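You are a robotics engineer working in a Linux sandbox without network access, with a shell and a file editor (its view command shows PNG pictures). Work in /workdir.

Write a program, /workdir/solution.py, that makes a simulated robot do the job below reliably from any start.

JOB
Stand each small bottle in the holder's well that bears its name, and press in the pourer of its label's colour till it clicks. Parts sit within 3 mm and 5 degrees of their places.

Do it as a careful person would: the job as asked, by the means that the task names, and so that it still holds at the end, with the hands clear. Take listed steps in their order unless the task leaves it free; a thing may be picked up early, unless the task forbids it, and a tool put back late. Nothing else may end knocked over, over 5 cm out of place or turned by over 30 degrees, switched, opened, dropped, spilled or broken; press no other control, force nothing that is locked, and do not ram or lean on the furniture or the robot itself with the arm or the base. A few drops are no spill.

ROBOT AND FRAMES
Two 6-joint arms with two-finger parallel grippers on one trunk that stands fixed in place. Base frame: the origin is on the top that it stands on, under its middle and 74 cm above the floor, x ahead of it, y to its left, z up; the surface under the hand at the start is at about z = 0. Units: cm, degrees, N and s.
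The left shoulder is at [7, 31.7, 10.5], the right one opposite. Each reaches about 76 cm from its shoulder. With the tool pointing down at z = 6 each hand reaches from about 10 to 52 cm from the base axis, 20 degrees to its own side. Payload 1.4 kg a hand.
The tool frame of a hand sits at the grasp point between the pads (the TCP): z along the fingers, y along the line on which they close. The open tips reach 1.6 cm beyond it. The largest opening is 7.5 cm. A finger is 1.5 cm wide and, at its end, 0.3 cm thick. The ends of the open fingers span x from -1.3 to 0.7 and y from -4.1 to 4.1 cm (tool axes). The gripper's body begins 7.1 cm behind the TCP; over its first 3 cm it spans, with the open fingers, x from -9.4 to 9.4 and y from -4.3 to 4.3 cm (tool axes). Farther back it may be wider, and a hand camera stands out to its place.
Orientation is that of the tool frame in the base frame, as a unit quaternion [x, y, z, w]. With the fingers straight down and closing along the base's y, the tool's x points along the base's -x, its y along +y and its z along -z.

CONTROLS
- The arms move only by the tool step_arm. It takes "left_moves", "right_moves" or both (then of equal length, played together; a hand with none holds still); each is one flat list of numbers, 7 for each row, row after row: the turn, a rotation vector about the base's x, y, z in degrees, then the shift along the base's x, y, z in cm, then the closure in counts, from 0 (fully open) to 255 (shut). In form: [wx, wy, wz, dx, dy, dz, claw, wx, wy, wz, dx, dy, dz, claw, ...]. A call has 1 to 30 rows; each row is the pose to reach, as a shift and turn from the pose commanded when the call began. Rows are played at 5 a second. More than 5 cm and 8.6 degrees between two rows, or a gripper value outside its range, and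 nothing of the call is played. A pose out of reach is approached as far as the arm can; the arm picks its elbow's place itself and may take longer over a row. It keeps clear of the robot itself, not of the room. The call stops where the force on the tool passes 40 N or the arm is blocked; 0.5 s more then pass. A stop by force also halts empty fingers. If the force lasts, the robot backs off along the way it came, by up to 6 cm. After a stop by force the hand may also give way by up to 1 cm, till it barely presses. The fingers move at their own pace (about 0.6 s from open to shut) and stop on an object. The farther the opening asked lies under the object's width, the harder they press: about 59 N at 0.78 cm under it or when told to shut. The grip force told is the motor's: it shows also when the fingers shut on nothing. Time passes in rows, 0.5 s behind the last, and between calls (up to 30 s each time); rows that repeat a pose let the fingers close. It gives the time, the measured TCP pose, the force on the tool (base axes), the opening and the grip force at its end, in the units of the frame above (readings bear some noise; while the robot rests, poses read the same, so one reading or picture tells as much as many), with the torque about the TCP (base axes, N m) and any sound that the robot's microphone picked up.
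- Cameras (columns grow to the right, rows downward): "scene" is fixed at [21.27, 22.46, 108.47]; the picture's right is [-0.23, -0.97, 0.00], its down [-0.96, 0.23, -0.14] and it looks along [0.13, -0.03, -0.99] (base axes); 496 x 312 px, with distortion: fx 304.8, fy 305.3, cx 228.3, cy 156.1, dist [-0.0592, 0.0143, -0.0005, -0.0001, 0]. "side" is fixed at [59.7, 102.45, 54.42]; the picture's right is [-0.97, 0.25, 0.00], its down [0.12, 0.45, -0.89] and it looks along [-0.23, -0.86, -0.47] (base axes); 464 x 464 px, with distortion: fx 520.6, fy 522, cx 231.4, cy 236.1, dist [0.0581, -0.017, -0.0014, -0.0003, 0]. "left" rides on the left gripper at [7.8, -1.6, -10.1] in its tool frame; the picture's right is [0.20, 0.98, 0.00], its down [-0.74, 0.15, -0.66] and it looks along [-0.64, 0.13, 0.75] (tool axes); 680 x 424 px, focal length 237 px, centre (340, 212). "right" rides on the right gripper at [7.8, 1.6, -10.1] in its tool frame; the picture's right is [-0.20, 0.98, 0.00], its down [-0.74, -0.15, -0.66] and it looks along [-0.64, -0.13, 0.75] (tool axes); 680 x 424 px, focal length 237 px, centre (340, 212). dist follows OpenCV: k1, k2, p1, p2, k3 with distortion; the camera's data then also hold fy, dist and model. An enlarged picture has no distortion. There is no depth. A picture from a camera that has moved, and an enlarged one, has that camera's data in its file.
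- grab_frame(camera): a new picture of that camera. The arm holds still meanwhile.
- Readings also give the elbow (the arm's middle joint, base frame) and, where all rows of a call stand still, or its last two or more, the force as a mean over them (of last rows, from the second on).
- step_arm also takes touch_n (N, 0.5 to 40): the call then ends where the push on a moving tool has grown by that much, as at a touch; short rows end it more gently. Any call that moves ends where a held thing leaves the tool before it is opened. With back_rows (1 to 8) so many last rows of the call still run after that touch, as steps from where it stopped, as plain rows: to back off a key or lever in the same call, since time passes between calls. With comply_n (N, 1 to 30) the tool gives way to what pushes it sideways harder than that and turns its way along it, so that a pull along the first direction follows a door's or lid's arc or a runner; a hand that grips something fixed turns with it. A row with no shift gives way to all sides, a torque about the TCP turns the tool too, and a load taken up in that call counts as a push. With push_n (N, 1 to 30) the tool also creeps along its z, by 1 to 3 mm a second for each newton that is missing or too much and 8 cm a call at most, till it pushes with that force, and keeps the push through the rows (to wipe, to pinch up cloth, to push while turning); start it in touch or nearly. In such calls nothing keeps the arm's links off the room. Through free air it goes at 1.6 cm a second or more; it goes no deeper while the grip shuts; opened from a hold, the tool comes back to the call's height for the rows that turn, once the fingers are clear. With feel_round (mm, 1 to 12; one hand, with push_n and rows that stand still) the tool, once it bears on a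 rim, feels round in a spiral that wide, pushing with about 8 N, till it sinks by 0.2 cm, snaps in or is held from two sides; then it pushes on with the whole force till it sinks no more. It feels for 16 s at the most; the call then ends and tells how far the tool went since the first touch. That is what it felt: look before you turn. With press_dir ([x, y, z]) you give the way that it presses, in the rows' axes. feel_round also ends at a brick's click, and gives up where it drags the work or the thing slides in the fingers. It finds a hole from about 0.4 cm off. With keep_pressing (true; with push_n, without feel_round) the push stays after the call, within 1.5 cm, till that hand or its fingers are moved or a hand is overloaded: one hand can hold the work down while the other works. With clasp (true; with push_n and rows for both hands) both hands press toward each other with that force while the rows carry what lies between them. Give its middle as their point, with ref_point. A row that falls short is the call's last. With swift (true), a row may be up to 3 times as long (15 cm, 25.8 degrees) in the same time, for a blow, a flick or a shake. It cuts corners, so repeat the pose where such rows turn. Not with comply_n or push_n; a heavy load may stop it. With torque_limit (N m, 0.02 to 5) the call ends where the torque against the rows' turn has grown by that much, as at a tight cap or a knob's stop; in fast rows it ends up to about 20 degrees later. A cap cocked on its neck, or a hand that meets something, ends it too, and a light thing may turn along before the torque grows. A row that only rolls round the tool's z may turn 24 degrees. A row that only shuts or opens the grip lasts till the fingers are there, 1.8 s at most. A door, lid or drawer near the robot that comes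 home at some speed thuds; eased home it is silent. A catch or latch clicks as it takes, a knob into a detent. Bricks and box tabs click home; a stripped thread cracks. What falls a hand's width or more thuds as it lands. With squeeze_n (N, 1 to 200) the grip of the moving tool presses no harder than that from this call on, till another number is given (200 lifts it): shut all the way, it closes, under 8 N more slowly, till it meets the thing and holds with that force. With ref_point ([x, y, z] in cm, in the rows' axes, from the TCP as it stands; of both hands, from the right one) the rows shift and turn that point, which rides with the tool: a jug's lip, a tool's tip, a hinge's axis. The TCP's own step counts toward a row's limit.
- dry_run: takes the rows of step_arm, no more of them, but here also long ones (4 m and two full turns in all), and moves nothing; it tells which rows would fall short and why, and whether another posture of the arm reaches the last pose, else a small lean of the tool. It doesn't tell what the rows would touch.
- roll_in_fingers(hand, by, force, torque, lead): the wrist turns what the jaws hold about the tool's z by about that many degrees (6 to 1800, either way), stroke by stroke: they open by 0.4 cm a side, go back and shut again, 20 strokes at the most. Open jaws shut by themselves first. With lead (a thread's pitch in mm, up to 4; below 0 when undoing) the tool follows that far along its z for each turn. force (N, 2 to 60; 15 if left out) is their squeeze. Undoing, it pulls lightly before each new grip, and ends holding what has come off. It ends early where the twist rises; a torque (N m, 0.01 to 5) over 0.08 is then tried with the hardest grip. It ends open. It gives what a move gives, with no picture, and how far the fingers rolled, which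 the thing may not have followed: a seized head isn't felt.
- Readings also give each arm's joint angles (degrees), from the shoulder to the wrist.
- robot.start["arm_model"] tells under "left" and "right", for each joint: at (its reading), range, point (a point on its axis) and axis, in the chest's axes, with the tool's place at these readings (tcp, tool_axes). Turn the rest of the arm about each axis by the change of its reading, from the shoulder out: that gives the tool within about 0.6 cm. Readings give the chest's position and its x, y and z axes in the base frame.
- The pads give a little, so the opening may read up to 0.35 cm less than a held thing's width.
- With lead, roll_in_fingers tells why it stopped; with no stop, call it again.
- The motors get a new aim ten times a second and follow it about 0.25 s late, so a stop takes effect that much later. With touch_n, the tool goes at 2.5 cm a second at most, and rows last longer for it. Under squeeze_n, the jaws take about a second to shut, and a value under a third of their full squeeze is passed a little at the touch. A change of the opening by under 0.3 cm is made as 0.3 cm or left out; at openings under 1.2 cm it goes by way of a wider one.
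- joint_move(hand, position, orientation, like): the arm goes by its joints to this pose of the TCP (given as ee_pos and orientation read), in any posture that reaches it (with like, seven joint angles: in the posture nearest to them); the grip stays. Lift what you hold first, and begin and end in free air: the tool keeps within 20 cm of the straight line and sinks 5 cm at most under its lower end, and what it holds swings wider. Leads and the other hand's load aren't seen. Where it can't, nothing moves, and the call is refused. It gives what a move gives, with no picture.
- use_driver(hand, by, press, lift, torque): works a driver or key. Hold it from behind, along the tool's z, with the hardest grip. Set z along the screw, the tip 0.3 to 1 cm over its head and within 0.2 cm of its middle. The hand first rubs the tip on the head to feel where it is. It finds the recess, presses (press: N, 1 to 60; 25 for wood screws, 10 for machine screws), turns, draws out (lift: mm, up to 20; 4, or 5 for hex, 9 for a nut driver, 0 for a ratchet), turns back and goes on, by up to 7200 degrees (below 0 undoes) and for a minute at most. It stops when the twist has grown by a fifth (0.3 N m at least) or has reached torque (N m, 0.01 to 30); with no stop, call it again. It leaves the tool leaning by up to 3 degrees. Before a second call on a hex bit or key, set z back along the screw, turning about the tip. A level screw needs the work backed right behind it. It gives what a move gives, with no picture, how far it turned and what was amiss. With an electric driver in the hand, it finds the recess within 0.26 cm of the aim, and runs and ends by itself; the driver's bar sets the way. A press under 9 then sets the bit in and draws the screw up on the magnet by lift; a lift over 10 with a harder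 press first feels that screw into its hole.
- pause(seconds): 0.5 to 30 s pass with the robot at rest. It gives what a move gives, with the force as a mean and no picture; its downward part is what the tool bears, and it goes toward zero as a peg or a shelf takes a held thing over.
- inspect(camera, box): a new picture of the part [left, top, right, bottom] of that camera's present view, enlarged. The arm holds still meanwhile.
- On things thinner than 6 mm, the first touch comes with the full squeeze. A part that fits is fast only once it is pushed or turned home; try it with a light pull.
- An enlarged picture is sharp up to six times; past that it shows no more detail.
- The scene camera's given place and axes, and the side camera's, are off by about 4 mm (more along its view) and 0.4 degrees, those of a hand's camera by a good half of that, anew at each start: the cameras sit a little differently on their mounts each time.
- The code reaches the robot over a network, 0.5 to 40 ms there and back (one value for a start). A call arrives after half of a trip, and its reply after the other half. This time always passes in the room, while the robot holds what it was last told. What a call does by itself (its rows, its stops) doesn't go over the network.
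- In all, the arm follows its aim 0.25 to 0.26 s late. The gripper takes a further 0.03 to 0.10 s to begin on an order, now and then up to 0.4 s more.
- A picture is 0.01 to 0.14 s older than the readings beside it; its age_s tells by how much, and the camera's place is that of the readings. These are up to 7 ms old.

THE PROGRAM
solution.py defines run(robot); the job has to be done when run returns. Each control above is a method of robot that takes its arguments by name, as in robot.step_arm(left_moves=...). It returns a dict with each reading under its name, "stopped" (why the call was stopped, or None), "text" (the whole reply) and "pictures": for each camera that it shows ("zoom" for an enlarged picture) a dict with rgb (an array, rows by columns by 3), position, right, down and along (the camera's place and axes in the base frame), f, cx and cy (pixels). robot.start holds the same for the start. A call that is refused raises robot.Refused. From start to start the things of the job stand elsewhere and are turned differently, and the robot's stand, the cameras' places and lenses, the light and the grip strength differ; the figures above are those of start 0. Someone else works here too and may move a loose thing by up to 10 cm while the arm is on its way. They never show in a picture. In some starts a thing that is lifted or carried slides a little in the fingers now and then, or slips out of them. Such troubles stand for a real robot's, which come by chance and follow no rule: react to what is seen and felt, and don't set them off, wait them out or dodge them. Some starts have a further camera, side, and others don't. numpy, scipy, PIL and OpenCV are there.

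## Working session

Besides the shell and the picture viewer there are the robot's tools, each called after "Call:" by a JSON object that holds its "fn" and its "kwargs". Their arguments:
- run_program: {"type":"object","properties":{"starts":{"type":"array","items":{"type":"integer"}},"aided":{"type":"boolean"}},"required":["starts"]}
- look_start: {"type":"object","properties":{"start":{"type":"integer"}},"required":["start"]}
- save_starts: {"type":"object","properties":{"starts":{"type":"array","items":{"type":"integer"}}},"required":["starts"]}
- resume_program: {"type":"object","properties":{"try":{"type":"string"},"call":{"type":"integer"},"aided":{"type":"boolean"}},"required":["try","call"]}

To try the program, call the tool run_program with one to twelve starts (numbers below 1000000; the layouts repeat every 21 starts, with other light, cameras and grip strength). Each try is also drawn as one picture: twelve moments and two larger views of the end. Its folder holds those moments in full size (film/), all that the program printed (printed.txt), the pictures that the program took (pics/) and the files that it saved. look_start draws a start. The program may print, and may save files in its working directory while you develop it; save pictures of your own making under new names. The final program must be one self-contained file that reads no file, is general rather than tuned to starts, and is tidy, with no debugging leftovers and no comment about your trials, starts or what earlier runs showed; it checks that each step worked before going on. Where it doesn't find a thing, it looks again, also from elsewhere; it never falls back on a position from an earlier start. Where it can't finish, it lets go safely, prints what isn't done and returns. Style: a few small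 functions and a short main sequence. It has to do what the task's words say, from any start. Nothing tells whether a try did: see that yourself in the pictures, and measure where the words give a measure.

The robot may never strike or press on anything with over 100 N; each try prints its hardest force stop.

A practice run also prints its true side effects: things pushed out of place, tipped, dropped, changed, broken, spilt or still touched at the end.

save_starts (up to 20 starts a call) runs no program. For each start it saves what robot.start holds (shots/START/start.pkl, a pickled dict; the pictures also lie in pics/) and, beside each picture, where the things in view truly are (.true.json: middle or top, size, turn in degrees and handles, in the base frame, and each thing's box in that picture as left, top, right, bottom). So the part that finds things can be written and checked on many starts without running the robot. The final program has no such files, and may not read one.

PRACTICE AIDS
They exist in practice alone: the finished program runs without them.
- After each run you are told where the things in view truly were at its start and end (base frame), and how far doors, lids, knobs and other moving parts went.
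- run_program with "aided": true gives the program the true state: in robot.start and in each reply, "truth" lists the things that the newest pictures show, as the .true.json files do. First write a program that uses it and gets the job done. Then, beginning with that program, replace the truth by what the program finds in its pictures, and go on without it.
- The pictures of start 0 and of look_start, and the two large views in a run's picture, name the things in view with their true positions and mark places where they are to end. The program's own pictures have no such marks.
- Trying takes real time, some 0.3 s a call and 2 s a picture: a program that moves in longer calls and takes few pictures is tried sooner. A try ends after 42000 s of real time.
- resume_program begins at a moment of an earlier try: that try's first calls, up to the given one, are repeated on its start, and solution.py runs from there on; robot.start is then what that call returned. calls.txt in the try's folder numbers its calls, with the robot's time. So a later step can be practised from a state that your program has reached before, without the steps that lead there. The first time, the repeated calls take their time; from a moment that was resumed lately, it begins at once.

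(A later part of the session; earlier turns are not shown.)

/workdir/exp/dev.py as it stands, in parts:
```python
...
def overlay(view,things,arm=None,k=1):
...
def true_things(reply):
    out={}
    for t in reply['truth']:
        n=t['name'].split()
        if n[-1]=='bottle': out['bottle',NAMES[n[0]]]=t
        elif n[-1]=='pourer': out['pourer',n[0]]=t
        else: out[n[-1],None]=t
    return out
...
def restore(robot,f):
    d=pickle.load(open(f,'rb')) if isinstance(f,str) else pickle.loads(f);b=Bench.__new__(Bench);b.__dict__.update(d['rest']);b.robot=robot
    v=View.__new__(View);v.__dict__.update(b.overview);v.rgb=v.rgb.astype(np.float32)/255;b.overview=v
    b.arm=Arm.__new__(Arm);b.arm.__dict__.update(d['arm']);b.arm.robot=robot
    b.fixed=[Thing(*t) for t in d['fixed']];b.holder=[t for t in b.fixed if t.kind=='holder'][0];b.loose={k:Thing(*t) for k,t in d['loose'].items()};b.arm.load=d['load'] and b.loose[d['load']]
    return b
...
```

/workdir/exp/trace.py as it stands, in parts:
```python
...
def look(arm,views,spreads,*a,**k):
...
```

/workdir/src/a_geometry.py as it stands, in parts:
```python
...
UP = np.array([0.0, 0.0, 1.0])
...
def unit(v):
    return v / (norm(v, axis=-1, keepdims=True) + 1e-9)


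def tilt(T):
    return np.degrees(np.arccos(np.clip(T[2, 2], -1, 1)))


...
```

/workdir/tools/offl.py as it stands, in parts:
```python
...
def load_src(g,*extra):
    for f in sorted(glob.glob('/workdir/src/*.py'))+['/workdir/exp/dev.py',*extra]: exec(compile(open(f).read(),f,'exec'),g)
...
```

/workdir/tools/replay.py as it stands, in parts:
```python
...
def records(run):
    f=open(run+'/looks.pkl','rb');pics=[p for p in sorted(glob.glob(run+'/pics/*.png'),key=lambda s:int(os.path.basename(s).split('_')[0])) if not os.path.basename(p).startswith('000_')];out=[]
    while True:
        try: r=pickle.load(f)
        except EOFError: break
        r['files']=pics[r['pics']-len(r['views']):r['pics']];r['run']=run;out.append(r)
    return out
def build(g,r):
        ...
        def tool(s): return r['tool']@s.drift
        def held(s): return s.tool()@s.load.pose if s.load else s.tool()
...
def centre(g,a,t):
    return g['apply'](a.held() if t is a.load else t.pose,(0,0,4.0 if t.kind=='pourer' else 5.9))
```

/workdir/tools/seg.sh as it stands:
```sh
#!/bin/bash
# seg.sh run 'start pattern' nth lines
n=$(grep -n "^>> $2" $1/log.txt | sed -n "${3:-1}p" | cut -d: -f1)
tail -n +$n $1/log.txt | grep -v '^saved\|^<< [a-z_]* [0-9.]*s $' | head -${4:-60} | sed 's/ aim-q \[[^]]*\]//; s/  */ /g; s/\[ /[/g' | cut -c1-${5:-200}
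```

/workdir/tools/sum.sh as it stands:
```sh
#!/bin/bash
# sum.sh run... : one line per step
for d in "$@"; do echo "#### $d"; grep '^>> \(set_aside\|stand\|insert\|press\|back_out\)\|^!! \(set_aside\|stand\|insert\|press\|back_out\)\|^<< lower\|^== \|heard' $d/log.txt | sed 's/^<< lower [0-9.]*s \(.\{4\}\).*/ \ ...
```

View /workdir/v/m.png

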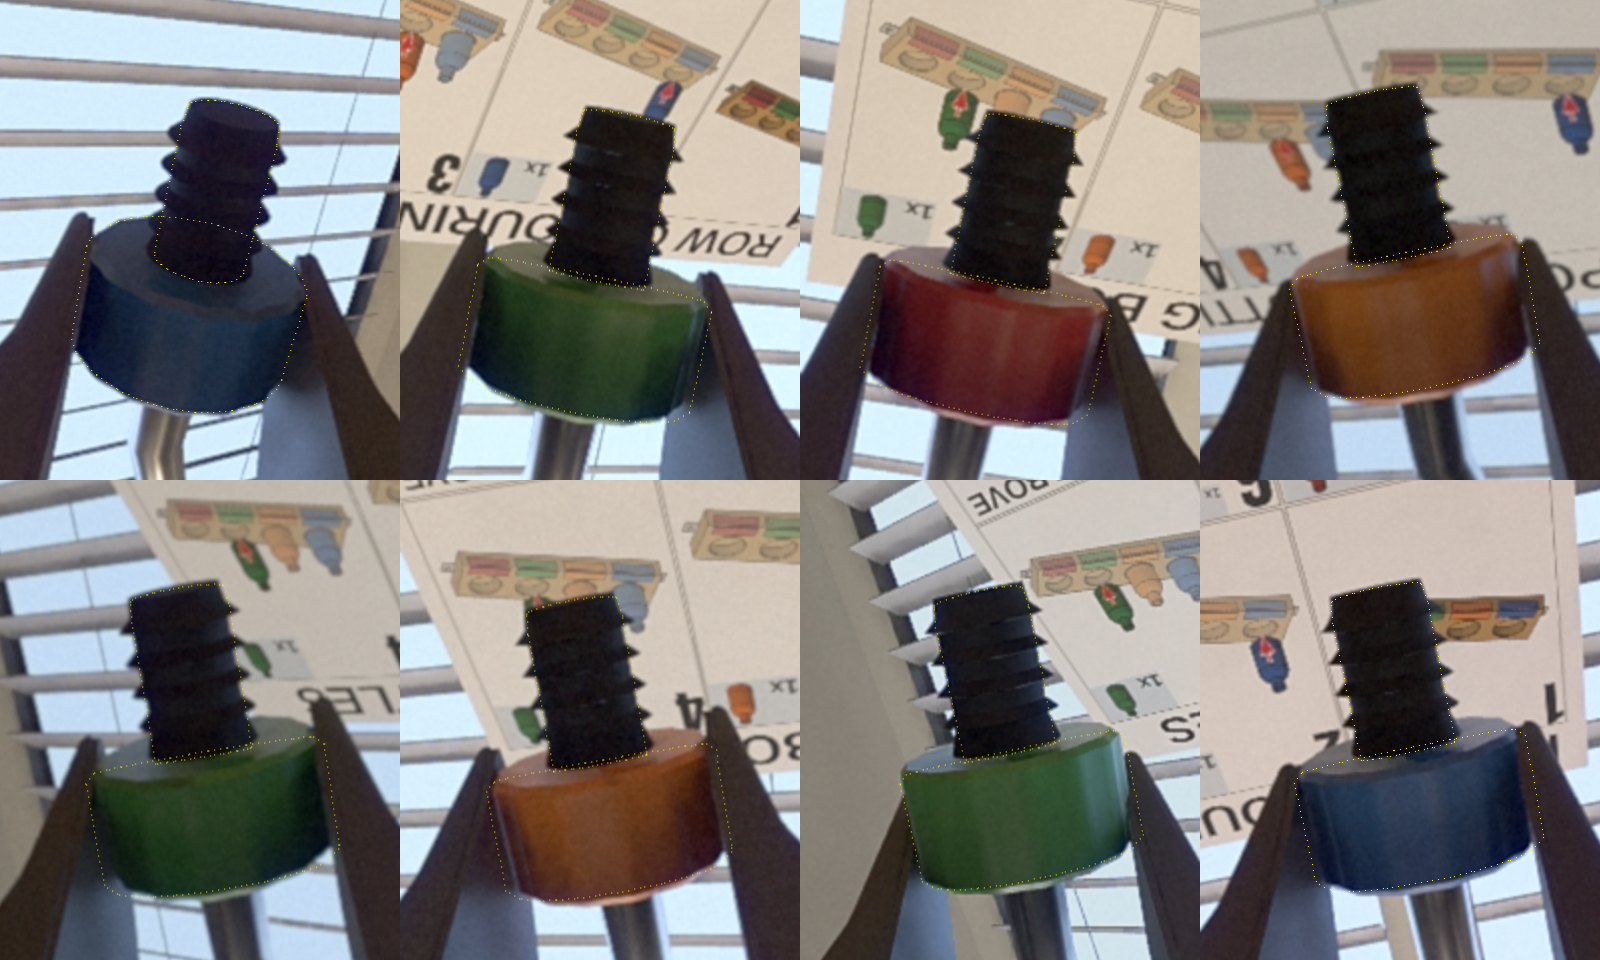

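```bash
cd /workdir; tools/sum.sh runs/029_start47 runs/029_start48 runs/029_start50 runs/029_start51 runs/029_start52 runs/029_start53
```

```text
#### runs/029_start47
 [survey 31s] | set_aside greenP 1.08 | set_aside redP 0.98 | stand blueB 1.01 !!the blueB did not go into its well | back_out | set_aside blueB 1.13 [survey 23s] | set_aside redP 0.89 | stand blueB 3.04 | stand orangeB 3.01 | stand greenB 3.02 | stand redB 2.80 | insert blueP 2.25 | press blueP 'snap' | insert orangeP 1.55 | press orangeP 'snap' | insert greenP 0.21 0.26 1.13 | press greenP 'snap' | insert redP 1.11 | press redP 'snap'== end 747s 621 calls
#### runs/029_start48
 [survey 28s] | set_aside orangeP 1.25 | set_aside redP 0.82 | stand blueB 3.00 | stand orangeB 2.94 | stand greenB 2.96 | stand redB 3.01 | insert blueP 2.19 | press blueP 'snap' | insert orangeP 0.30 0.25 1.15 !!the orangeP is not where it was | back_out [survey 21s] | press orangeP !!there is no way to reach the orangeP | insert greenP 0.90 0.03 -1.4 -0.2 -1.4 !!the greenP did not go into itsB | back_out | set_aside greenP -0.3 [survey 41s] | press orangeP !!there is no way to reach the orangeP | insert greenP 0.34 0.09 -1.4 -0.5 -1.0 !!the greenP did not go into itsB | back_out | set_aside greenP 0.03 [survey 21s] | press orangeP !!there is no way to reach the orangeP | insert greenP -0.3 -0.1 -0.6 0.03 -1.1 !!the greenP did not go into itsB | back_out | set_aside greenP 0.21 [survey 46s] | press orangeP !!there is no way to reach the orangeP | insert greenP -0.0 0.02 -1.4 -1.2 -1.3 !!the greenP did not go into itsB | back_out | set_aside greenP -0.4 [survey 20s] | press orangeP !!there is no way to reach the orangeP | insert greenP 0.42 0.30 -0.0 -0.1 -1.3 !!the greenP did not go into itsB | back_out | set_aside greenP -0.3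 [survey 20s] | press orangeP !!there is no way to reach the orangeP | insert redP 0.29 -0.1 0.02 'thud', 'stopped in row 8 (right hand)': 'the held thing left the tool; the commanded pose is now the measure !!the arm was stopped: stopped in row 8 (right hand): the held thing left the tool; the commanded pose is now | back_out 'thud' 'thud' [survey 68s] | press orangeP !!there is no way to reach the orangeP== end 2210s 2012 calls
#### runs/029_start50
 [survey 77s] | set_aside blueP !!the fingers missed the blueP | back_out [survey 25s] | set_aside orangeP 0.89 | set_aside blueP -0.4 !!the blueP is not where it was | back_out | back_out [survey 24s] | set_aside blueP -0.0 !!the blueP is not where it was | back_out [survey 22s] | set_aside blueP !!the hand found no good stand at the blueP | back_out | back_out [survey 56s] | set_aside orangeP 0.86 | set_aside greenP -1.0 | set_aside redP !!the fingers missed the redP | back_out [survey 57s] | set_aside redP !!the fingers missed the redP | back_out [survey 57s] | set_aside redP !!the fingers missed the redP | back_out [survey 55s] | set_aside redP 0.83 | stand blueB 3.06 | stand orangeB !!the orangeB is not where it was | back_out [survey 53s] | stand orangeB !!the orangeB is not where it was | back_out [survey 52s] | stand orangeB !!the orangeB is not where it was | back_out [survey 52s] | stand orangeB !!the orangeB is not where it was | back_out [survey 52s] | stand orangeB !!the orangeB is not where it was | back_out [survey 53s] | stand greenB 3.00 | stand redB 1.14 !!the redB did not go into its well | back_out | set_aside redB 1.05 [survey 54s] | set_aside greenP 2.00 | stand redB 0.83 !!the redB did not go into its well | back_out | set_aside redB 1.11 [survey 49s] | stand redB 0.99 !!the redB did not go into its well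 | back_out | set_aside redB 0.91 [survey 50s] | set_aside orangeB !!the orangeB is not where it was | back_out [survey 51s] | stand redB 0.70 !!the redB did not go into its well | back_out | set_aside redB 1.01 [survey 51s] | set_aside orangeB !!the orangeB is not where it was | back_out [survey 51s] | set_aside orangeB !!the orangeB is not where it was | back_out [survey 50s] | stand redB 0.63 !!the redB did not go into its well | back_out | set_aside redB 1.05 [survey 49s] | insert blueP !!the fingers missed the blueP | back_out [survey 49s] | insert blueP !!the arm was stopped: stopped in row 9 (right hand): the force on the tool passed its limit at 45 N (the rea | back_out [survey 52s] | set_aside greenP 0.82 | insert blueP !!the fingers missed the blueP | back_out [survey 51s] | insert blueP !!the fingers missed the blueP | back_out [survey 52s] | insert blueP !!the hand found no good stand at the blueP | back_out [survey 81s] | set_aside orangeB !!the orangeB is not where it was | back_out [survey 45s] | insert greenP !!the arm was stopped: stopped in row 20 (right hand): the force on the tool passed its limit at 44 N (the re | back_out [survey 75s] | set_aside orangeB !!the orangeB is not where it was | back_out [survey 49s] | insert greenP 0.27 -0.4 0.34 -0.5 -0.4 !!the greenP did not go into itsB | back_out | set_aside greenP 1.09 [survey 51s] | insert greenP 0.20 0.20 0.08 -0.4 -0.0 !!the greenP did not go into itsB | back_out | set_aside greenP 0.76 [survey 50s] | insert greenP 0.28 0.17 -0.3 -0.1 0.49 !!the greenP did not go into itsB | back_out | set_aside greenP 0.94 [survey 53s] | insert greenP 0.18 0.18 0.09 1.17 | press greenP !!the arm was stopped: stopped in row 3 (right hand): the held thing left the tool; the commanded pose is now | back_out [survey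 23s] | press greenP 'snap', 'stops so far': '4, the hardest at 47 N'== end 4124s 3415 calls
#### runs/029_start51
 [survey 124s] | set_aside orangeP !!the orangeP is not where it was | back_out [survey 95s] | set_aside orangeP 0.94 | set_aside greenP 0.94 | stand blueB 3.00 | stand orangeB 3.06 | stand greenB 3.01 | stand redB 3.02 | insert blueP 2.17 | press blueP 'snap' | insert orangeP !!the orangeP or its place is not seen | back_out | set_aside orangeP 0.76 [survey 50s] | insert orangeP 2.25 | press orangeP 'snap' | insert greenP 2.25 | press greenP 'snap' | insert redP 1.15 | press redP 'snap'== end 890s 689 calls
#### runs/029_start52
 [survey 122s] | set_aside blueP 0.80 | set_aside orangeP 0.81 | set_aside greenP 0.86 | stand blueB 3.00 | stand greenB 0.98 !!the greenB did not go into its well | back_out | set_aside greenB 0.80 [survey 94s] | set_aside orangeP 0.68 | stand greenB 3.04 | stand redB 2.89 | insert blueP 0.06 0.12 0.13 0.98 2.44 'thud' !!the blueP is not where it was | back_out [survey 90s] | stand orangeB !!the orangeB is not where it was | back_out [survey 85s] | stand orangeB !!the orangeB is not where it was | back_out [survey 88s] | stand orangeB !!the orangeB is not where it was | back_out [survey 86s] | stand orangeB !!the orangeB is not where it was | back_out [survey 88s] | stand orangeB !!the orangeB is not where it was | back_out [survey 89s] | insert blueP 2.03 | press blueP 'snap' | set_aside redP 0.79 | insert redP 2.32 | press redP 'snap'== end 1446s 1036 calls
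#### runs/029_start53
 [survey 37s] | set_aside blueP 0.99 | set_aside orangeP 0.83 | set_aside redP 0.84 | stand blueB 0.80 !!the blueB did not go into its well | back_out | set_aside blueB 0.86 [survey 23s] | stand blueB 0.84 !!the blueB did not go into its well | back_out | set_aside blueB 0.89 [survey 23s] | stand blueB 3.01 | stand orangeB 3.08 | stand greenB 3.00 | stand redB 3.01 | insert blueP !!the fingers missed the blueP | back_out [survey 24s] | insert blueP !!the blueP is not where it was | back_out [survey 19s] | insert blueP !!the blueP is not where it was | back_out [survey 23s] | insert blueP !!the fingers missed the blueP | back_out [survey 23s] | insert blueP !!the blueP is not where it was | back_out [survey 23s] | insert orangeP !!the hand found no good stand at the orangeP | back_out [survey 22s] | insert orangeP 2.18 'thud' !!the orangeP is not where it was | back_out [survey 21s] | insert orangeP 0.38 -0.1 -0.2 1.02 0.40 !!the orangeP did not go into itsB | back_out | set_aside orangeP 1.17 [survey 22s] | insert orangeP 2.29 !!the orangeP is not where it was | back_out [survey 22s] | set_aside orangeP !!the fingers missed the orangeP | back_out [survey 22s] | set_aside orangeP !!the hand found no good stand at the orangeP | back_out [survey 21s] | set_aside orangeP 1.15 !!the arm was stopped: stopped in row 1 (right hand): the force on the tool passed its limit at 40 N (the rea | back_out [survey 21s] | insert orangeP 2.28 | press orangeP 'snap', 'stops so far': '1, the hardest at 40 N' | insert greenP 2.30 | press greenP 'snap', 'stops so far': '1, the hardest at 40 N' | insert redP 2.28 | press redP 'snap', 'stops so far': '1, the hardest at 40 N'== end 1820s 1507 calls
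```

```bash
cd /workdir; cat > exp/t28.py <<'E'
from tools.offl import *
from tools.replay import *
load_src(globals());G=globals()
for run in sorted(glob.glob('runs/029_*')):
  if not os.path.exists(run+'/looks.pkl'): continue
  R=records(run);print('##',run,len(R));last=-9;n=0
  for r in R:
    if r['by']!='watch' or len(r['views'])==3: continue
    first=r['id']!=last+1;last=r['id']
    a,vs,sp=build(G,r);T=true_things(r);p=a.load
    if p.kind!='bottle' or not first: continue
    if (p.kind,p.colour) not in T: print('no truth');continue
    tr=np.array(T[p.kind,p.colour]['centre']);ax=a.tool()[:3,2]*[1,1,0];M=np.array([unit(ax),np.cross(UP,unit(ax)),UP])
    e0=M@(centre(G,a,p)-tr);sh=look(a,vs[:2],sp,*r['args'])[0];e1=M@(centre(G,a,p)-tr)
    print(r['id'],p.colour,'lean %.0f'%(180-tilt(a.tool())),'prior',e0,'fit',e1,'tilt %.0f true %d'%(tilt(a.held()),T[p.kind,p.colour]['tilt']),sh[p].max(0))
E
python3 - < exp/t28.py; tools/seg.sh runs/029_start47 'stand blue' 1 60
```

```text
## runs/029_start44 66
30 blue lean 48 prior [-0.23 -1.35  0.1 ] fit [-0.23 -1.23 -0.03] tilt 1 true 1 [0.77 0.52 0.73 0.23]
35 orange lean 38 prior [-0.55 -1.34 -0.01] fit [-0.46 -1.13 -0.01] tilt 2 true 2 [0.63 0.5  0.63 0.08]
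41 green lean 28 prior [-0.6  -0.97 -0.12] fit [-0.64 -0.98 -0.05] tilt 0 true 0 [0.66 0.65 0.93 0.14]
46 red lean 12 prior [ 1.6  -0.1   0.18] fit [ 1.1  -0.19 -0.05] tilt 1 true 1 [0.59 0.43 0.86 0.41]
## runs/029_start45 0
## runs/029_start47 84
30 blue lean 27 prior [0.27 0.1  0.08] fit [ 0.17  0.19 -0.03] tilt 4 true 0 [0.67 0.49 0.71 0.48]
49 blue lean 27 prior [0.16 0.06 0.17] fit [ 0.13  0.2  -0.07] tilt 4 true 0 [0.64 0.51 0.66 0.26]
55 orange lean 20 prior [-0.02 -0.    0.28] fit [-0.28  0.18  0.03] tilt 1 true 1 [0.5  0.45 0.67 0.38]
60 green lean 38 prior [0.16 0.3  0.1 ] fit [-0.1   0.24  0.05] tilt 1 true 0 [0.76 0.48 0.45 0.38]
65 red lean 19 prior [-0.3   0.07  0.19] fit [-0.35  0.11  0.13] tilt 1 true 1 [0.55 0.43 0.47 0.42]
## runs/029_start48 236
31 blue lean 28 prior [-0.69  0.25  0.13] fit [-0.96  0.36 -0.04] tilt 0 true 1 [0.65 0.5  0.6  0.3 ]
36 orange lean 21 prior [-0.84 -0.37  0.07] fit [-0.93 -0.48  0.03] tilt 0 true 0 [0.53 0.45 0.87 0.37]
42 green lean 37 prior [-0.77  0.41 -0.09] fit [-0.99  0.39  0.03] tilt 1 true 0 [0.62 0.51 0.46 0.42]
47 red lean 28 prior [-0.71 -0.61 -0.02] fit [-0.74 -0.51 -0.04] tilt 0 true 0 [0.68 0.47 0.64 0.3 ]
## runs/029_start50 279
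151 blue lean 25 prior [-0.16 -0.42  0.13] fit [-0.29 -0.42 -0.09] tilt 6 true 1 [0.52 0.42 0.62 0.04]
240 green lean 29 prior [-0.09 -0.85 -0.11] fit [-0.14 -0.69 -0.05] tilt 1 true 1 [0.66 0.48 0.84 0.45]
249 red lean 25 prior [ 0.2  -0.85 -0.13] fit [ 0.32 -0.69 -0.09] tilt 7 true 1 [0.49 0.44 0.64 0.04]
273 red lean 22 prior [ 0.02 -0.8  -0.1 ] fit [ 0.25 -0.73 -0.2 ] tilt 5 true 1 [0.51 0.46 0.41 0.49]
294 red lean 20 prior [-0.01 -0.72 -0.16] fit [ 0.3  -0.66 -0.23] tilt 5 true 1 [0.54 0.47 0.43 0.46]
334 red lean 18 prior [ 0.06 -0.71 -0.27] fit [ 0.06 -0.64  0.  ] tilt 1 true 1 [0.58 0.47 0.72 0.42]
390 red lean 19 prior [ 0.06 -0.8  -0.26] fit [ 0.06 -0.65 -0.  ] tilt 2 true 2 [0.56 0.47 0.7  0.38]
## runs/029_start51 78
66 blue lean 29 prior [ 0.25 -0.34  0.08] fit [-0.1  -0.35 -0.01] tilt 1 true 1 [0.66 0.48 0.62 0.32]
71 orange lean 11 prior [ 0.3  -0.31 -0.15] fit [ 0.22 -0.16 -0.01] tilt 1 true 1 [0.57 0.46 0.79 0.17]
76 green lean 20 prior [ 0.23 -0.31 -0.09] fit [ 0.18 -0.17  0.06] tilt 0 true 0 [0.71 0.45 0.67 0.41]
82 red lean 20 prior [ 0.3  -0.61 -0.  ] fit [ 0.21 -0.22 -0.02] tilt 1 true 1 [0.68 0.45 0.81 0.38]
## runs/029_start52 89
49 blue lean 29 prior [-0.24 -0.48  0.03] fit [-0.55 -0.43 -0.06] tilt 1 true 1 [0.66 0.51 0.7  0.24]
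54 green lean 37 prior [ 0.05 -0.43  0.02] fit [-0.1  -0.5   0.07] tilt 2 true 1 [0.62 0.5  0.42 0.32]
85 green lean 28 prior [ 0.03 -0.37  0.01] fit [-0.14 -0.51 -0.01] tilt 0 true 0 [0.56 0.49 0.75 0.21]
90 red lean 20 prior [ 0.18 -0.8  -0.11] fit [ 0.03 -0.51  0.06] tilt 1 true 0 [0.62 0.45 0.65 0.39]
## runs/029_start53 166
36 blue lean 29 prior [ 0.33 -0.16  0.14] fit [ 0.27 -0.04 -0.02] tilt 3 true 1 [0.67 0.57 0.64 0.39]
50 blue lean 27 prior [ 0.4  -0.11  0.1 ] fit [ 0.3  -0.04 -0.05] tilt 4 true 0 [0.67 0.52 0.62 0.38]
64 blue lean 28 prior [ 0.49 -0.12  0.07] fit [0.32 0.02 0.02] tilt 3 true 0 [0.67 0.54 0.62 0.39]
70 orange lean 19 prior [0.25 0.06 0.1 ] fit [ 0.07  0.16 -0.04] tilt 1 true 1 [0.57 0.45 0.82 0.38]
76 green lean 28 prior [0.04 0.14 0.15] fit [0.12 0.11 0.01] tilt 1 true 1 [0.65 0.52 0.93 0.33]
81 red lean 37 prior [0.08 0.09 0.15] fit [-0.04 -0.03  0.04] tilt 1 true 1 [0.69 0.49 0.79 0.2 ]
>> stand blue bottle
>> take blue bottle
>> reach_for blue bottle
92 t=154.6 n5 held [15.81 -10.98 8.2 ] F [0.12 -0.12 -1.29] op 7.44 
93 t=157.0 n9 held [17.15 2.73 13.78] F [0.1 -2.9 -1.4] op 7.44 
 look d028 hand [-0.17 -0.32 -0.18 -0.26 -0.19 -0.17] | h 2.6 | bb [0.62 0.37 0.67] [-0.07 -0.02 0. 0.13 -0.2 -0. ]
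96 t=158.8 n5 held [16.85 2.54 13.88] F [-0.26 -2.2 -1.03] op 7.44 
97 t=161.2 n9 held [18.05 4.67 8.8 ] F [-0.6 0.9 0.6] op 7.44 
98 t=163.3 n8 held [18.05 4.93 8.66] F [-0.5 0. 0.7] op 7.44 
 look d029 hand [0.01 0.06 -0.01 -0.07 0.05 0.23] | h 1.6 | bb [0.69 0.44 0.74] [0.08 0.05 -0. 0.24 0.28 -0. ]
101 t=165.8 n9 held [18.47 5.93 6.53] F [-0.3 -0.7 0.7] op 7.44 
102 t=167.7 n7 held [18.5 6.04 6.49] F [-1. 0. 0.] op 7.44 
<< reach_for 10.1s (5.4, 0.0)
103 t=169.5 n5 held [18.49 6.06 6.5 ] F [-1.04 -1.02 1.83] op 5.3 
104 t=172.2 n11 held [18.65 6.36 4.05] F [0.5 0.7 -4.6] op 5.3 
>> bring
105 t=175.5 n13 held [30.75 -7.47 5.11] F [1.4 0.9 -1.7] op 5.3 
>> line_up ('blue', 'orange', 'green', 'red') holder
 look d030 hand [-0.23 -0.04 -0.17 -0.19 -0.03 0.34] | h 12.9 | bb [0.67 0.49 0.71] [0.27 0.04 -0.22 -0.47 4.2 0.71]
108 t=177.7 n7 held [31.14 -7.22 4.04] F [2.1 1.2 -1.4] op 5.3 
109 t=179.6 n7 held [30.98 -7.2 4.08] F [1.4 1.9 -2.1] op 5.3 
110 t=181.6 n7 held [30.99 -7.33 4.02] F [1.7 2.1 -1.7] op 5.3 
111 t=183.5 n7 held [30.76 -7.52 3.96] F [2.1 0.6 -2. ] op 5.3 
112 t=185.6 n8 held [30.87 -7.43 3.97] F [1.4 1.5 -1.9] op 5.3 
 look d031 hand [0.02 -0.11 0.01 -0.04 0.09 -0.14] | h 12.7 | bb [0.64 0.49 0.71] [-0. -0. 0.01 0.15 0.02 0.24]
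115 t=187.8 n7 held [30.91 -7.35 4.03] F [2. 0.2 -2.7] op 5.3 
116 t=189.7 n7 held [30.81 -7.31 4.02] F [1.6 1. -2. ] op 5.3 
117 t=191.6 n7 held [30.74 -7.52 3.98] F [1.2 1.6 -1.8] op 5.3 
118 t=193.7 n8 held [31.04 -7.32 4.07] F [0.8 0.6 -2.1] op 5.3 
 look d032 hand [0.02 -0.03 0. 0.08 0.06 -0.18] | h 12.5 | bb [0.69 0.54 0.46] [-0.3 -0.06 0.22 0.47 -4.25 -0.32]
121 t=196.5 n10 held [31.07 -7.25 4.15] F [-1.7 -1.7 -3.5] op 5.3 
122 t=198.4 n7 held [30.86 -7.4 4.13] F [-0.5 -2.3 -4.7] op 5.3 
123 t=200.3 n7 held [30.78 -7.41 4.02] F [-1.2 -1.7 -4. ] op 5.3 
 look d033 hand [0.04 0.01 0.04 -0.01 -0.07 -0.01] | h 13.6 | bb [0.7 0.47 0.5 ] [-0.01 0.01 0. -0.3 -0.05 -0.17]
>> lower
126 t=202.5 n7 held [30.84 -7.48 3.79] F [-1.3 -0.9 -4.5] op 5.3 
127 t=204.4 n7 held [30.81 -7.43 3.14] F [-1.5 -2.4 -4.2] op 5.3 
128 t=206.4 n7 held [31.01 -7.22 3.1 ] F [-2.3 -2.8 -3.6] op 5.3 
129 t=208.5 n8 held [30.98 -7.25 3.05] F [-1.1 -1.1 8.3] op 5.3 
130 t=210.4 n7 held [30.94 -7.22 2.99] F [-1.8 -1.2 9.5] op 5.3 
<< lower 8.5s 1.0108603526535553
!! stand the blue bottle did not go into its well
>> back_out
131 t=212.7 n9 held [30.99 -7.23 5.52] F [0.8 0.1 -4.7] op 5.3 
>> set_aside blue bottle
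>> bring
132 t=216.6 n10 held [22.89 0.67 3. ] F [0.8 0.6 -2.2] op 5.3 
 look d034 hand [-0.04 -0.36 -0.38 0.49 -0.37 0.27] | h 6.9 | bb [0.7 0.47 0.47] [0.03 -0.01 -0.03 0.32 0.12 0.22]
135 t=218.5 n6 held [22.98 0.62 1.06] F [1.4 -0.2 -1.7] op 5.3 
>> lower
136 t=220.4 n7 held [22.85 0.58 0.71] F [0.4 -0.4 -1.6] op 5.3 
137 t=222.3 n7 held [22.94 0.49 0.21] F [0.9 -0.2 -1.4] op 5.3 
138 t=224.3 n7 held [22.96 0.51 -0.14] F [-0.9 -1.7 1.4] op 5.3 
<< lower 4.3s 1.1374992729537006
>> let_go
139 t=225.6 n4 held [23. 0.47 -0.14] F [0. -0.06 -0.62] op 5.3 
140 t=227.3 n5 held [22.98 0.54 6.33] F [-0.19 0.03 -0.16] op 7.49 
141 t=229.9 n10 held [21.09 -2.48 13.52] F [0.7 -0.5 -2.1] op 7.49 
 look d035 hand [-0.09 0.09 0.11 -0.45 0.26 -0.09] | h 9.4 | bb [0.59 0.43 0.56] [-0.04 -0.08 -0.01 0.58 -0.26 -0.01]
144 t=234.9 n21 held [33.24 -24.16 24.2 ] F [0.3 -0.4 -1.7] op 7.49 
```

```bash
cd /workdir; cat > exp/t29.py <<'E'
from tools.offl import *
from tools.replay import *
load_src(globals());G=globals()
pick={47:(30,),50:(151,249,334),52:(54,),53:(50,)};ims=[]
for s,ids in pick.items():
  R={r['id']:r for r in records(f'runs/029_start{s}')}
  for i in ids:
    r=R[i];a,vs,sp=build(G,r)
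    look(a,vs[:2],sp,*r['args'])
    im=overlay(vs[1],list(sp),a,1)
    ims.append(im)
cv2.imwrite('v/m.png',np.vstack([np.hstack(ims[:2]),np.hstack(ims[2:4]),np.hstack(ims[4:])]))
E
python3 - < exp/t29.py
```

```text
(no output)
```

View /workdir/v/m.png

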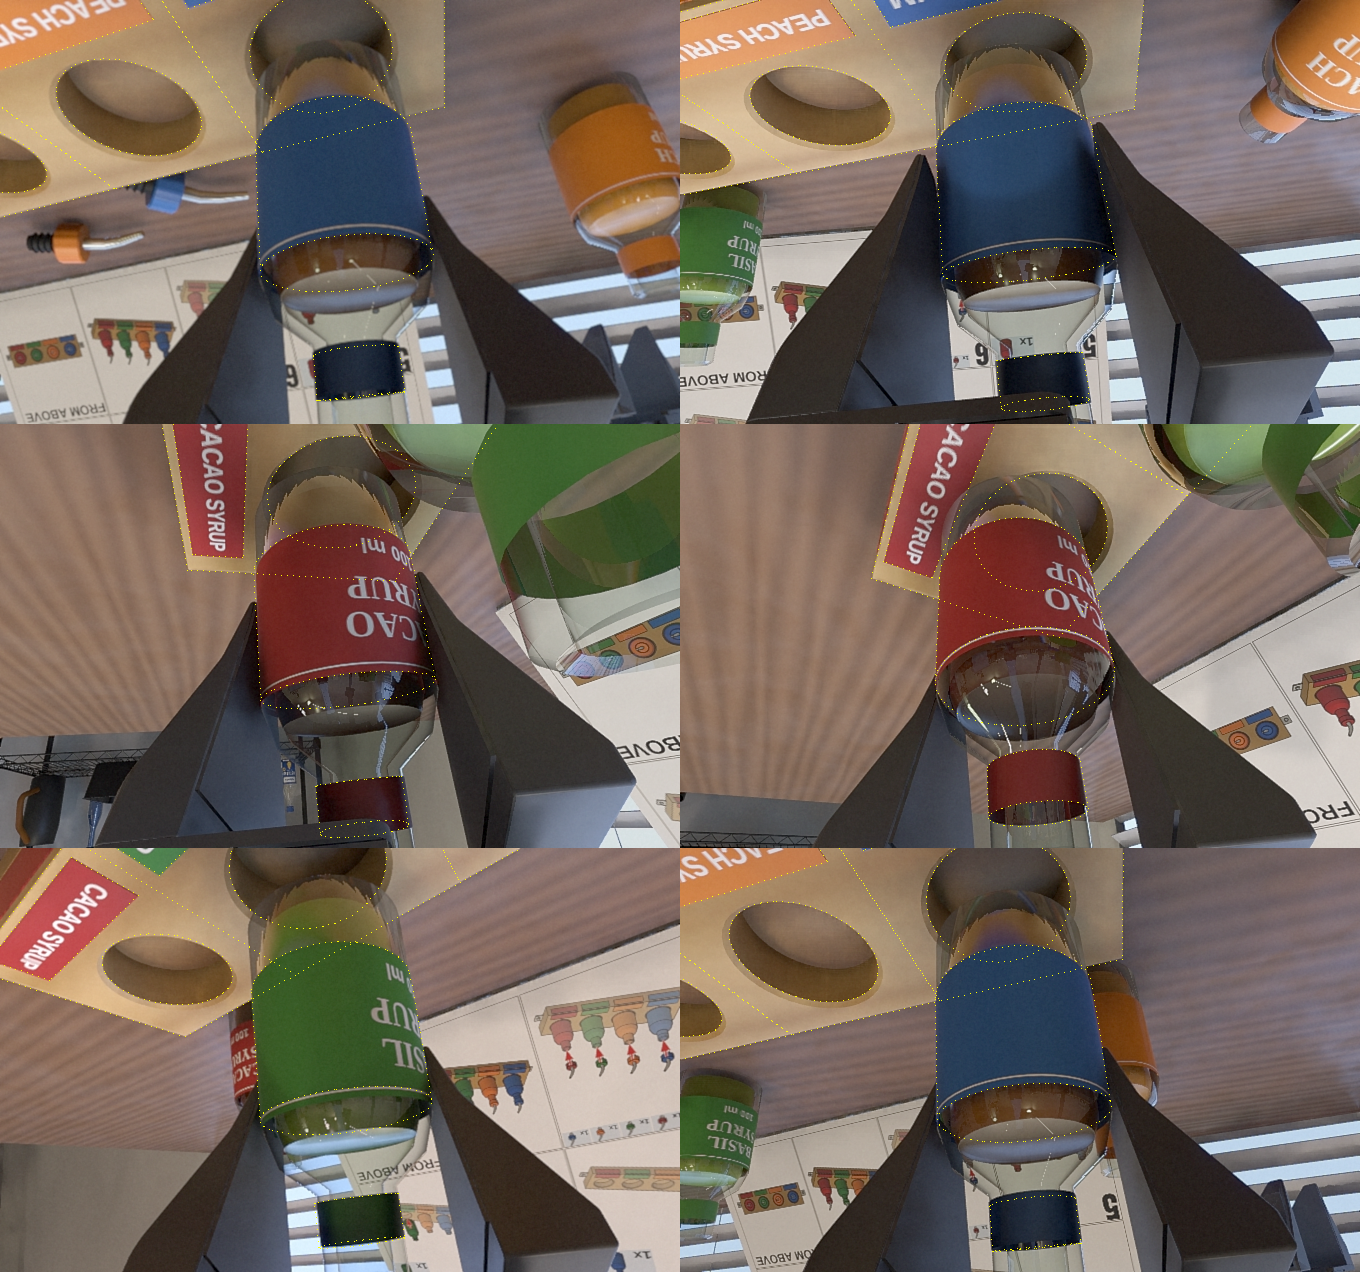

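```bash
cd /workdir; cat > exp/t30.py <<'E'
from tools.offl import *
from tools.replay import *
load_src(globals());G=globals()
for run in sorted(glob.glob('runs/029_*')):
  if not os.path.exists(run+'/looks.pkl'): continue
  R=records(run)
  if not R: continue
  f=sorted(glob.glob(run+'/state*.pkl'),key=lambda s:int(s.split('state')[-1][:-4]))[0];b=restore(None,f)
  print(run,b.arm.hand,'lens',R[0]['lens'][:3,3],'errors',b.arm.errors,'scene',round(b.scene_error,2))
E
python3 - < exp/t30.py; tools/seg.sh runs/029_start50 'set_aside blue' 1 32; tools/seg.sh runs/029_start50 'stand blue' 1 25
```

```text
runs/029_start44 left lens [  7.89  -1.66 -10.17] errors [-0.04  0.18  0.26  0.53  1.39  1.34 -0.13 -1.62 -0.13 -0.05  0.08 -0.24  0.13 -0.26 -0.05] scene 0.48
runs/029_start47 right lens [  8.07   1.48 -10.28] errors [-0.54  0.18 -0.1   3.28 -0.42  2.7   0.86  0.64 -0.33 -0.11 -0.01 -0.17  0.11  0.02 -0.03] scene 0.13
runs/029_start48 right lens [  7.55   1.93 -10.32] errors [-1.34  0.   -0.34 -3.1   2.86  0.33 -2.48 -0.26 -0.18 -0.08 -0.03 -0.15 -0.03 -0.25  0.01] scene -0.25
runs/029_start50 right lens [ 7.7   1.25 -9.74] errors [-1.14  0.45 -0.57 -0.04  1.34 -1.76 -0.57 -0.54 -0.17 -0.13 -0.02  0.03 -0.05 -0.23  0.04] scene 0.71
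runs/029_start51 right lens [  8.22   1.77 -10.27] errors [-0.49  0.54 -0.6   0.71 -0.41  5.09 -0.08  0.26 -0.16 -0.11 -0.01  0.    0.09  0.05 -0.05] scene -0.92
runs/029_start52 right lens [  7.96   1.63 -10.17] errors [ 0.31  0.58 -0.52  0.09 -0.98  3.36 -0.19 -0.29 -0.23 -0.12  0.01 -0.23 -0.04  0.02 -0.05] scene 0.77
runs/029_start53 right lens [  7.91   1.65 -10.23] errors [-0.99 -0.07 -0.18  2.49  0.32  4.03  0.68  0.9  -0.37 -0.09 -0.   -0.1  -0.05 -0.31 -0.05] scene 0.44
>> set_aside blue pourer
>> take blue pourer
>> reach_for blue pourer
58 t=101.0 n5 held [25.97 -10.19 24.13] F [-1.14 -0.54 -1.07] op 5.19 
59 t=103.6 n10 held [14.87 -22.15 8.51] F [-0.6 0.3 0.8] op 5.19 
 look d026 hand [0.45 -0.44 -0.18 0.09 -0.84 -0.18] | h 4.7 | b [0.4] | pb [0.87 1. ] [0.05 -0.02 0.02 -0.08 -0.14 -0.45]
62 t=105.9 n5 held [15.18 -22.53 8.32] F [1.14 0.74 0.75] op 3.6 
63 t=107.8 n7 held [14.5 -22.53 4.5 ] F [0.4 -0.2 0.5] op 3.6 
 look d027 hand [0.12 -0.04 -0.04 -0.12 0.23 0.51] | h 3.3 | b [0.] | pb [0.88 0.72] [0.09 0.01 0.01 -0.03 -0.04 0.26]
66 t=109.9 n7 held [14.59 -22.6 3.76] F [0. 0. 0.6] op 3.6 
67 t=111.4 n8 held [14.54 -22.63 3.54] F [0.5 0.7 0.6] op 3.6 {'right hand out of reach, approached as far as the arm can': "row 5 (row 5: the arm would meet the robot's body; short by 0.4 cm and 0.0 
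68 t=113.3 n7 held [14.53 -22.64 3.53] F [0.4 -0.7 0.6] op 3.6 
69 t=115.2 n7 held [14.56 -22.65 3.51] F [-0.5 1.1 0.5] op 3.6 
70 t=117.2 n7 held [14.55 -22.66 3.5 ] F [-0.8 0.1 0.8] op 3.6 
71 t=118.3 n8 held [14.55 -22.67 3.5 ] F [-0.4 0.5 0.5] op 3.6 {'right hand out of reach, approached as far as the arm can': "row 3 (row 3: the arm would meet the robot's body; short by 0.4 cm and 0.0
72 t=120.2 n7 held [14.54 -22.68 3.49] F [-0.22 0.4 0.79] op 3.6 
73 t=122.1 n7 held [14.54 -22.68 3.47] F [-0.14 0.38 0.71] op 3.6 
74 t=124.0 n7 held [14.54 -22.69 3.46] F [-0.9 0.6 0.1] op 3.6 
<< reach_for 18.7s (3, 0.5)
75 t=125.9 n5 held [14.66 -22.61 4.31] F [-0.78 0.94 10.52] op 0.0 
!! take the fingers missed the blue pourer
!! set_aside the fingers missed the blue pourer
>> back_out
76 t=127.7 n6 held [14.76 -22.32 5.84] F [0.31 -1.29 -1.04] op 0.0 
77 t=129.4 n5 held [14.78 -22.32 5.86] F [-0.31 -1.11 -0.73] op 3.51 
78 t=131.3 n7 held [15.29 -21.53 11.03] F [0. -0.9 -1.1] op 3.51 
79 t=132.2 n5 held [15.41 -21.31 11.52] F [-0.2 -1.4 -0.3] op 3.51 {'right hand out of reach, approached as far as the arm can': 'row 2 (row 2: joint 4 at its end (1 is at the shoulder); short by 0.7 
81 t=140.3 n35 held [33.58 -26.46 24.13] F [-1.5 0.9 -1.4] op 3.51 
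 look d028 hand [0.09 0.21 0.05 0.23 -0.25 0.18] | h 7.1 
83 t=145.0 n20 held [26.56 -49.2 24.23] F [-0.6 0.7 -2.3] op 3.51 
 look d029 hand [0.18 0.19 0.12 0.39 -0.6 -0.19] | h 8.5 
85 t=148.3 n13 held [24.64 -39.74 23.49] F [0.6 -1.5 0.7] op 3.51 
>> stand blue bottle
>> take blue bottle
>> reach_for blue bottle
626 t=1111.6 n5 held [38.43 -7.68 5.34] F [-0.74 -0.74 -1.1 ] op 7.5 {'stops so far': '2, the hardest at 47 N'}
627 t=1117.0 n23 held [26.86 5.07 12.43] F [1.8 2.1 1.1] op 7.5 {'stops so far': '2, the hardest at 47 N'}
 look d149 hand [-0. -0.05 -0.37 -0.5 -0.09 0.03] | h 0.0 | bb [0.65 0.44 0.82] [-0. 0.48 0.01 0.65 0.19 -0. ]
630 t=1118.7 n5 held [26.91 4.75 11.93] F [1.75 1.62 0.61] op 7.5 {'stops so far': '2, the hardest at 47 N'}
631 t=1121.0 n9 held [27.52 7.08 7.56] F [-2.7 -1.2 -0.5] op 7.5 {'stops so far': '2, the hardest at 47 N'}
632 t=1123.3 n9 held [27.98 6.23 6.8 ] F [-0.7 -0.8 0.9] op 7.5 {'stops so far': '2, the hardest at 47 N'}
633 t=1125.4 n8 held [28.12 6.87 6.87] F [-0.3 -0.9 0.4] op 7.5 {'stops so far': '2, the hardest at 47 N'}
 look d150 hand [-0.08 0.03 0.09 -0.01 0. 0.07] | h 0.0 | bb [0.7 0.49 0.91] [0.11 -0.04 -0. 0.03 -0. -0. ]
636 t=1127.5 n7 held [27.99 7.01 6.98] F [-1. -0.8 0.2] op 7.5 {'stops so far': '2, the hardest at 47 N'}
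637 t=1129.4 n7 held [28.08 7.08 7.02] F [-0.1 -0.3 1.4] op 7.5 {'stops so far': '2, the hardest at 47 N'}
638 t=1131.3 n7 held [28.08 7.08 7.01] F [-0.9 0. -0.5] op 7.5 {'stops so far': '2, the hardest at 47 N'}
639 t=1133.2 n7 held [28.1 7.08 7. ] F [0.3 0. 0.8] op 7.5 {'stops so far': '2, the hardest at 47 N'}
640 t=1135.3 n8 held [27.8 7.06 4.93] F [-0.8 -1.3 -0.4] op 7.5 {'stops so far': '2, the hardest at 47 N'}
641 t=1137.5 n8 held [27.71 7.2 4.9 ] F [-0.7 -2.5 0.4] op 7.5 {'stops so far': '2, the hardest at 47 N'}
642 t=1139.6 n8 held [27.76 7.19 4.89] F [-1.8 -1.2 0.7] op 7.5 {'stops so far': '2, the hardest at 47 N'}
643 t=1141.5 n7 held [27.76 7.2 4.9 ] F [-0.6 -0.4 0.2] op 7.5 {'stops so far': '2, the hardest at 47 N'}
<< reach_for 15.3s (5.4, 0.0)
644 t=1143.2 n5 held [27.84 7.19 4.87] F [-0.78 -1.43 0.82] op 5.22 {'stops so far': '2, the hardest at 47 N'}
645 t=1145.3 n8 held [27.78 8.18 1.77] F [-0.3 0. -3.3] op 5.22 {'stops so far': '2, the hardest at 47 N'}
>> bring
646 t=1148.6 n13 held [27.53 -12.08 4.34] F [1.7 1.1 -1.4] op 5.22 {'stops so far': '2, the hardest at 47 N'}
>> line_up ('blue', 'orange', 'green', 'red') holder
```

```bash
cd /workdir; for d in runs/*; do echo $d $(grep -c 'out of reach' $d/log.txt); done; grep -h 'out of reach' runs/*/log.txt | sed 's/.*as far as the arm can.: //' | sed 's/row [0-9]*//g; s/[0-9.]* cm and [0-9.]* deg/X/g' | cut -c1-150 | sort | uniq -c | sort -rn | head -20; grep -h -m3 'out of reach' runs/029_start50/log.txt runs/029_start53/log.txt runs/029_start48/log.txt | cut -c1-600
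```

```text
runs/028_start0 2
runs/028_start1 0
runs/028_start15 3
runs/028_start16 6
runs/029_start44 0
runs/029_start45 0
runs/029_start47 0
runs/029_start48 1
runs/029_start50 72
runs/029_start51 0
runs/029_start52 0
runs/029_start53 27
     20 " (: the arm would meet the robot's body; short by Xrees)"}
     16 ' (: joint 6 at its end (1 is at the shoulder); short by Xrees)', 'stops so far': '3, the hardest at 47 N'}
     13 ' (: joint 4 at its end (1 is at the shoulder); short by Xrees)'}
     10 ' (: joint 6 at its end (1 is at the shoulder); short by Xrees)'}
      9 ' (: joint 4 at its end (1 is at the shoulder); short by Xrees)', 'stops so far': '3, the hardest at 47 N'}
      8 ' (: joint 4 at its end (1 is at the shoulder); short by Xrees)', 'stops so far': '4, the hardest at 47 N'}
      7 " (: the arm would meet the robot's body; short by Xrees)", 'stops so far': '3, the hardest at 47 N'}
      5 ' (: joint 4 at its end (1 is at the shoulder); short by Xrees)', 'stops so far': '2, the hardest at 47 N'}
      4 " (: the arm would meet the robot's body; short by Xrees)", 'stops so far': '2, the hardest at 47 N'}
      4 " (: the arm would meet the robot's body; short by Xrees)", 'stops so far': '1, the hardest at 47 N'}
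      3 ' (: joint 6 at its end (1 is at the shoulder); short by Xrees)', 'stops so far': '4, the hardest at 47 N'}
      3 ' (: joint 4 at its end (1 is at the shoulder); short by Xrees)', 'stops so far': '1, the hardest at 47 N'}
      2 ' (: joint 6 at its end (1 is at the shoulder); short by Xrees)', 'stops so far': '2, the hardest at 47 N'}
      1 ' (: joint 6 at its end (1 is at the shoulder); short by Xrees)', 'stops so far': '1, the hardest at 47 N'}
      1 ' (: joint 4, 6 at its end (1 is at the shoulder); short by Xrees)'}
      1 ' (: joint 4, 6 at its end (1 is at the shoulder); short by Xrees)', 'stops so far': '1, the hardest at 47 N'}
      1 " (: the arm can't take that pose from this posture; short by Xrees)"}
      1 " (: the arm can't take that pose from this posture; short by Xrees)", 'stops so far': '4, the hardest at 47 N'}
      1 !! take a pose is out of reach
      1 !! set_aside a pose is out of reach
67 t=111.4 n8 held [ 14.54 -22.63   3.54] aim-q [ 0.06  0.06  2.15 -2.13  0.42 -0.43] F [0.5 0.7 0.6] op 3.6 {'right hand out of reach, approached as far as the arm can': "row 5 (row 5: the arm would meet the robot's body; short by 0.4 cm and 0.0 degrees)"}
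71 t=118.3 n8 held [ 14.55 -22.67   3.5 ] aim-q [-0.5   0.07  5.27 -5.73  0.39 -0.43] F [-0.4  0.5  0.5] op 3.6 {'right hand out of reach, approached as far as the arm can': "row 3 (row 3: the arm would meet the robot's body; short by 0.4 cm and 0.0 degrees)"}
79 t=132.2 n5 held [ 15.41 -21.31  11.52] aim-q [-0.5  -0.5  -0.55  0.54  0.15  0.34] F [-0.2 -1.4 -0.3] op 3.51 {'right hand out of reach, approached as far as the arm can': 'row 2 (row 2: joint 4 at its end (1 is at the shoulder); short by 0.7 cm and 0.0 degrees)'}
392 t=626.7 n21 held [ 12.86 -18.77   7.85] aim-q [ 0.76  1.37  1.04 -1.13 -1.02 -0.93] F [ 0.8 -0.7  1.4] op 5.2 {'right hand out of reach, approached as far as the arm can': "row 20 (row 20: the arm would meet the robot's body; short by 0.4 cm and 1.0 degrees)"}
396 t=629.7 n8 held [ 13.29 -18.82   7.62] aim-q [-7.71  8.5   2.81 -5.37  4.41  9.91] F [0.5 0.  0.6] op 5.2 {'right hand out of reach, approached as far as the arm can': "row 3 (row 3: the arm would meet the robot's body; short by 0.8 cm and 3.0 degrees)"}
397 t=631.1 n7 held [ 13.29 -18.83   7.61] aim-q [-9.35  7.52  4.14 -6.21  5.76 11.51] F [-1.5  0.6  1. ] op 5.2 {'right hand out of reach, approached as far as the arm can': "row 4 (row 4: the arm would meet the robot's body; short by 0.4 cm and 1.0 degrees)"}
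404 t=626.9 n23 held [ 14.26 -17.49   8.74] aim-q [-0.95  0.13  2.07  0.5  -1.97  0.22] F [0.5 0.3 0.2] op 5.23 {'right hand out of reach, approached as far as the arm can': "row 22 (row 22: the arm would meet the robot's body; short by 1.2 cm and 2.0 degrees)"}
```

```bash
cd /workdir; sed -n 66,80p runs/029_start50/calls.txt | cut -c1-400; grep -n '^\(6[5-9]\|7[0-9]\|8[0-9]\|9[0-9]\) t=' runs/029_start50/log.txt | cut -c1-110
```

```text
66 109.9 s step_arm
67 111.4 s step_arm
68 113.3 s step_arm
69 115.2 s step_arm
70 117.2 s step_arm
71 118.3 s step_arm
72 120.2 s step_arm
73 122.1 s step_arm
74 124.0 s step_arm
75 125.9 s step_arm
76 127.7 s step_arm
77 129.4 s step_arm
78 131.3 s step_arm
79 132.2 s step_arm
80 138.8 s step_arm
63:66 t=109.9 n7 held [ 14.59 -22.6    3.76] aim-q [-0.06  0.06  0.8  -0.63  0.59 -0.43] F [0.  0.  0.6] op 3.
64:67 t=111.4 n8 held [ 14.54 -22.63   3.54] aim-q [ 0.06  0.06  2.15 -2.13  0.42 -0.43] F [0.5 0.7 0.6] op 3.
65:68 t=113.3 n7 held [ 14.53 -22.64   3.53] aim-q [-0.52  0.05  2.83 -2.97  0.41 -0.43] F [ 0.4 -0.7  0.6] op
66:69 t=115.2 n7 held [ 14.56 -22.65   3.51] aim-q [-0.49  0.05  3.09 -3.2   0.39 -0.43] F [-0.5  1.1  0.5] op
67:70 t=117.2 n7 held [ 14.55 -22.66   3.5 ] aim-q [-0.5   0.07  3.17 -3.32  0.38 -0.43] F [-0.8  0.1  0.8] op
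68:71 t=118.3 n8 held [ 14.55 -22.67   3.5 ] aim-q [-0.5   0.07  5.27 -5.73  0.39 -0.43] F [-0.4  0.5  0.5] op
69:72 t=120.2 n7 held [ 14.54 -22.68   3.49] aim-q [-0.5   0.06  5.26 -5.75  0.38 -0.43] F [-0.22  0.4   0.79]
70:73 t=122.1 n7 held [ 14.54 -22.68   3.47] aim-q [-0.5   0.03  5.23 -5.71  0.38 -0.44] F [-0.14  0.38  0.71]
71:74 t=124.0 n7 held [ 14.54 -22.69   3.46] aim-q [-0.49 -0.06  5.23 -5.71  0.39 -0.44] F [-0.9  0.6  0.1] op
73:75 t=125.9 n5 held [ 14.66 -22.61   4.31] aim-q [-0.59  0.98  6.72 -7.52  0.71  0.06] F [-0.78  0.94 10.52]
78:76 t=127.7 n6 held [ 14.76 -22.32   5.84] aim-q [-0.4  -0.38  3.87 -4.21  0.03 -0.17] F [ 0.31 -1.29 -1.04]
79:77 t=129.4 n5 held [ 14.78 -22.32   5.86] aim-q [-0.36 -0.47  3.95 -4.26  0.07 -0.17] F [-0.31 -1.11 -0.73]
80:78 t=131.3 n7 held [ 15.29 -21.53  11.03] aim-q [-0.37 -1.1   4.2  -3.8   0.1   0.2 ] F [ 0.  -0.9 -1.1] op
81:79 t=132.2 n5 held [ 15.41 -21.31  11.52] aim-q [-0.5  -0.5  -0.55  0.54  0.15  0.34] F [-0.2 -1.4 -0.3] op
83:81 t=140.3 n35 held [ 33.58 -26.46  24.13] aim-q [-0.92  0.87 -1.28 -0.34  0.55 -0.88] F [-1.5  0.9 -1.4] o
85:83 t=145.0 n20 held [ 26.56 -49.2   24.23] aim-q [-0.99  0.32 -0.48 -0.02 -0.36  0.91] F [-0.6  0.7 -2.3] o
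87:85 t=148.3 n13 held [ 24.64 -39.74  23.49] aim-q [ 0.19 -0.58  0.56  0.42 -0.02 -1.33] F [ 0.6 -1.5  0.7] o
89:89 t=151.0 n10 held [ 22.19 -24.79  23.89] aim-q [-0.36 -0.5   0.71  0.39 -0.65 -0.33] F [ 0.9 -0.6  0.2] o
91:91 t=153.7 n10 held [ 15.99 -11.38  23.84] aim-q [ 0.5  -0.15 -0.38 -1.05 -0.67 -0.28] F [ 0.  -0.8 -2. ] o
93:95 t=157.0 n13 held [11.46 -7.38 23.82] aim-q [ 0.29 -0.49  0.39 -0.14  0.37 -1.06] F [ 2.  -0.3  1.2] op 3
95:97 t=161.7 n20 held [ 30.7  -17.49  23.68] aim-q [-0.83 -0.18 -0.36 -1.25 -0.53  0.88] F [-1.2 -0.7 -1.3] o
102:99 t=172.6 n5 held [ 30.87 -17.55  23.89] aim-q [-0.78 -0.25 -0.01 -1.22 -0.1   0.69] F [-1.1  -0.83 -1.18
```

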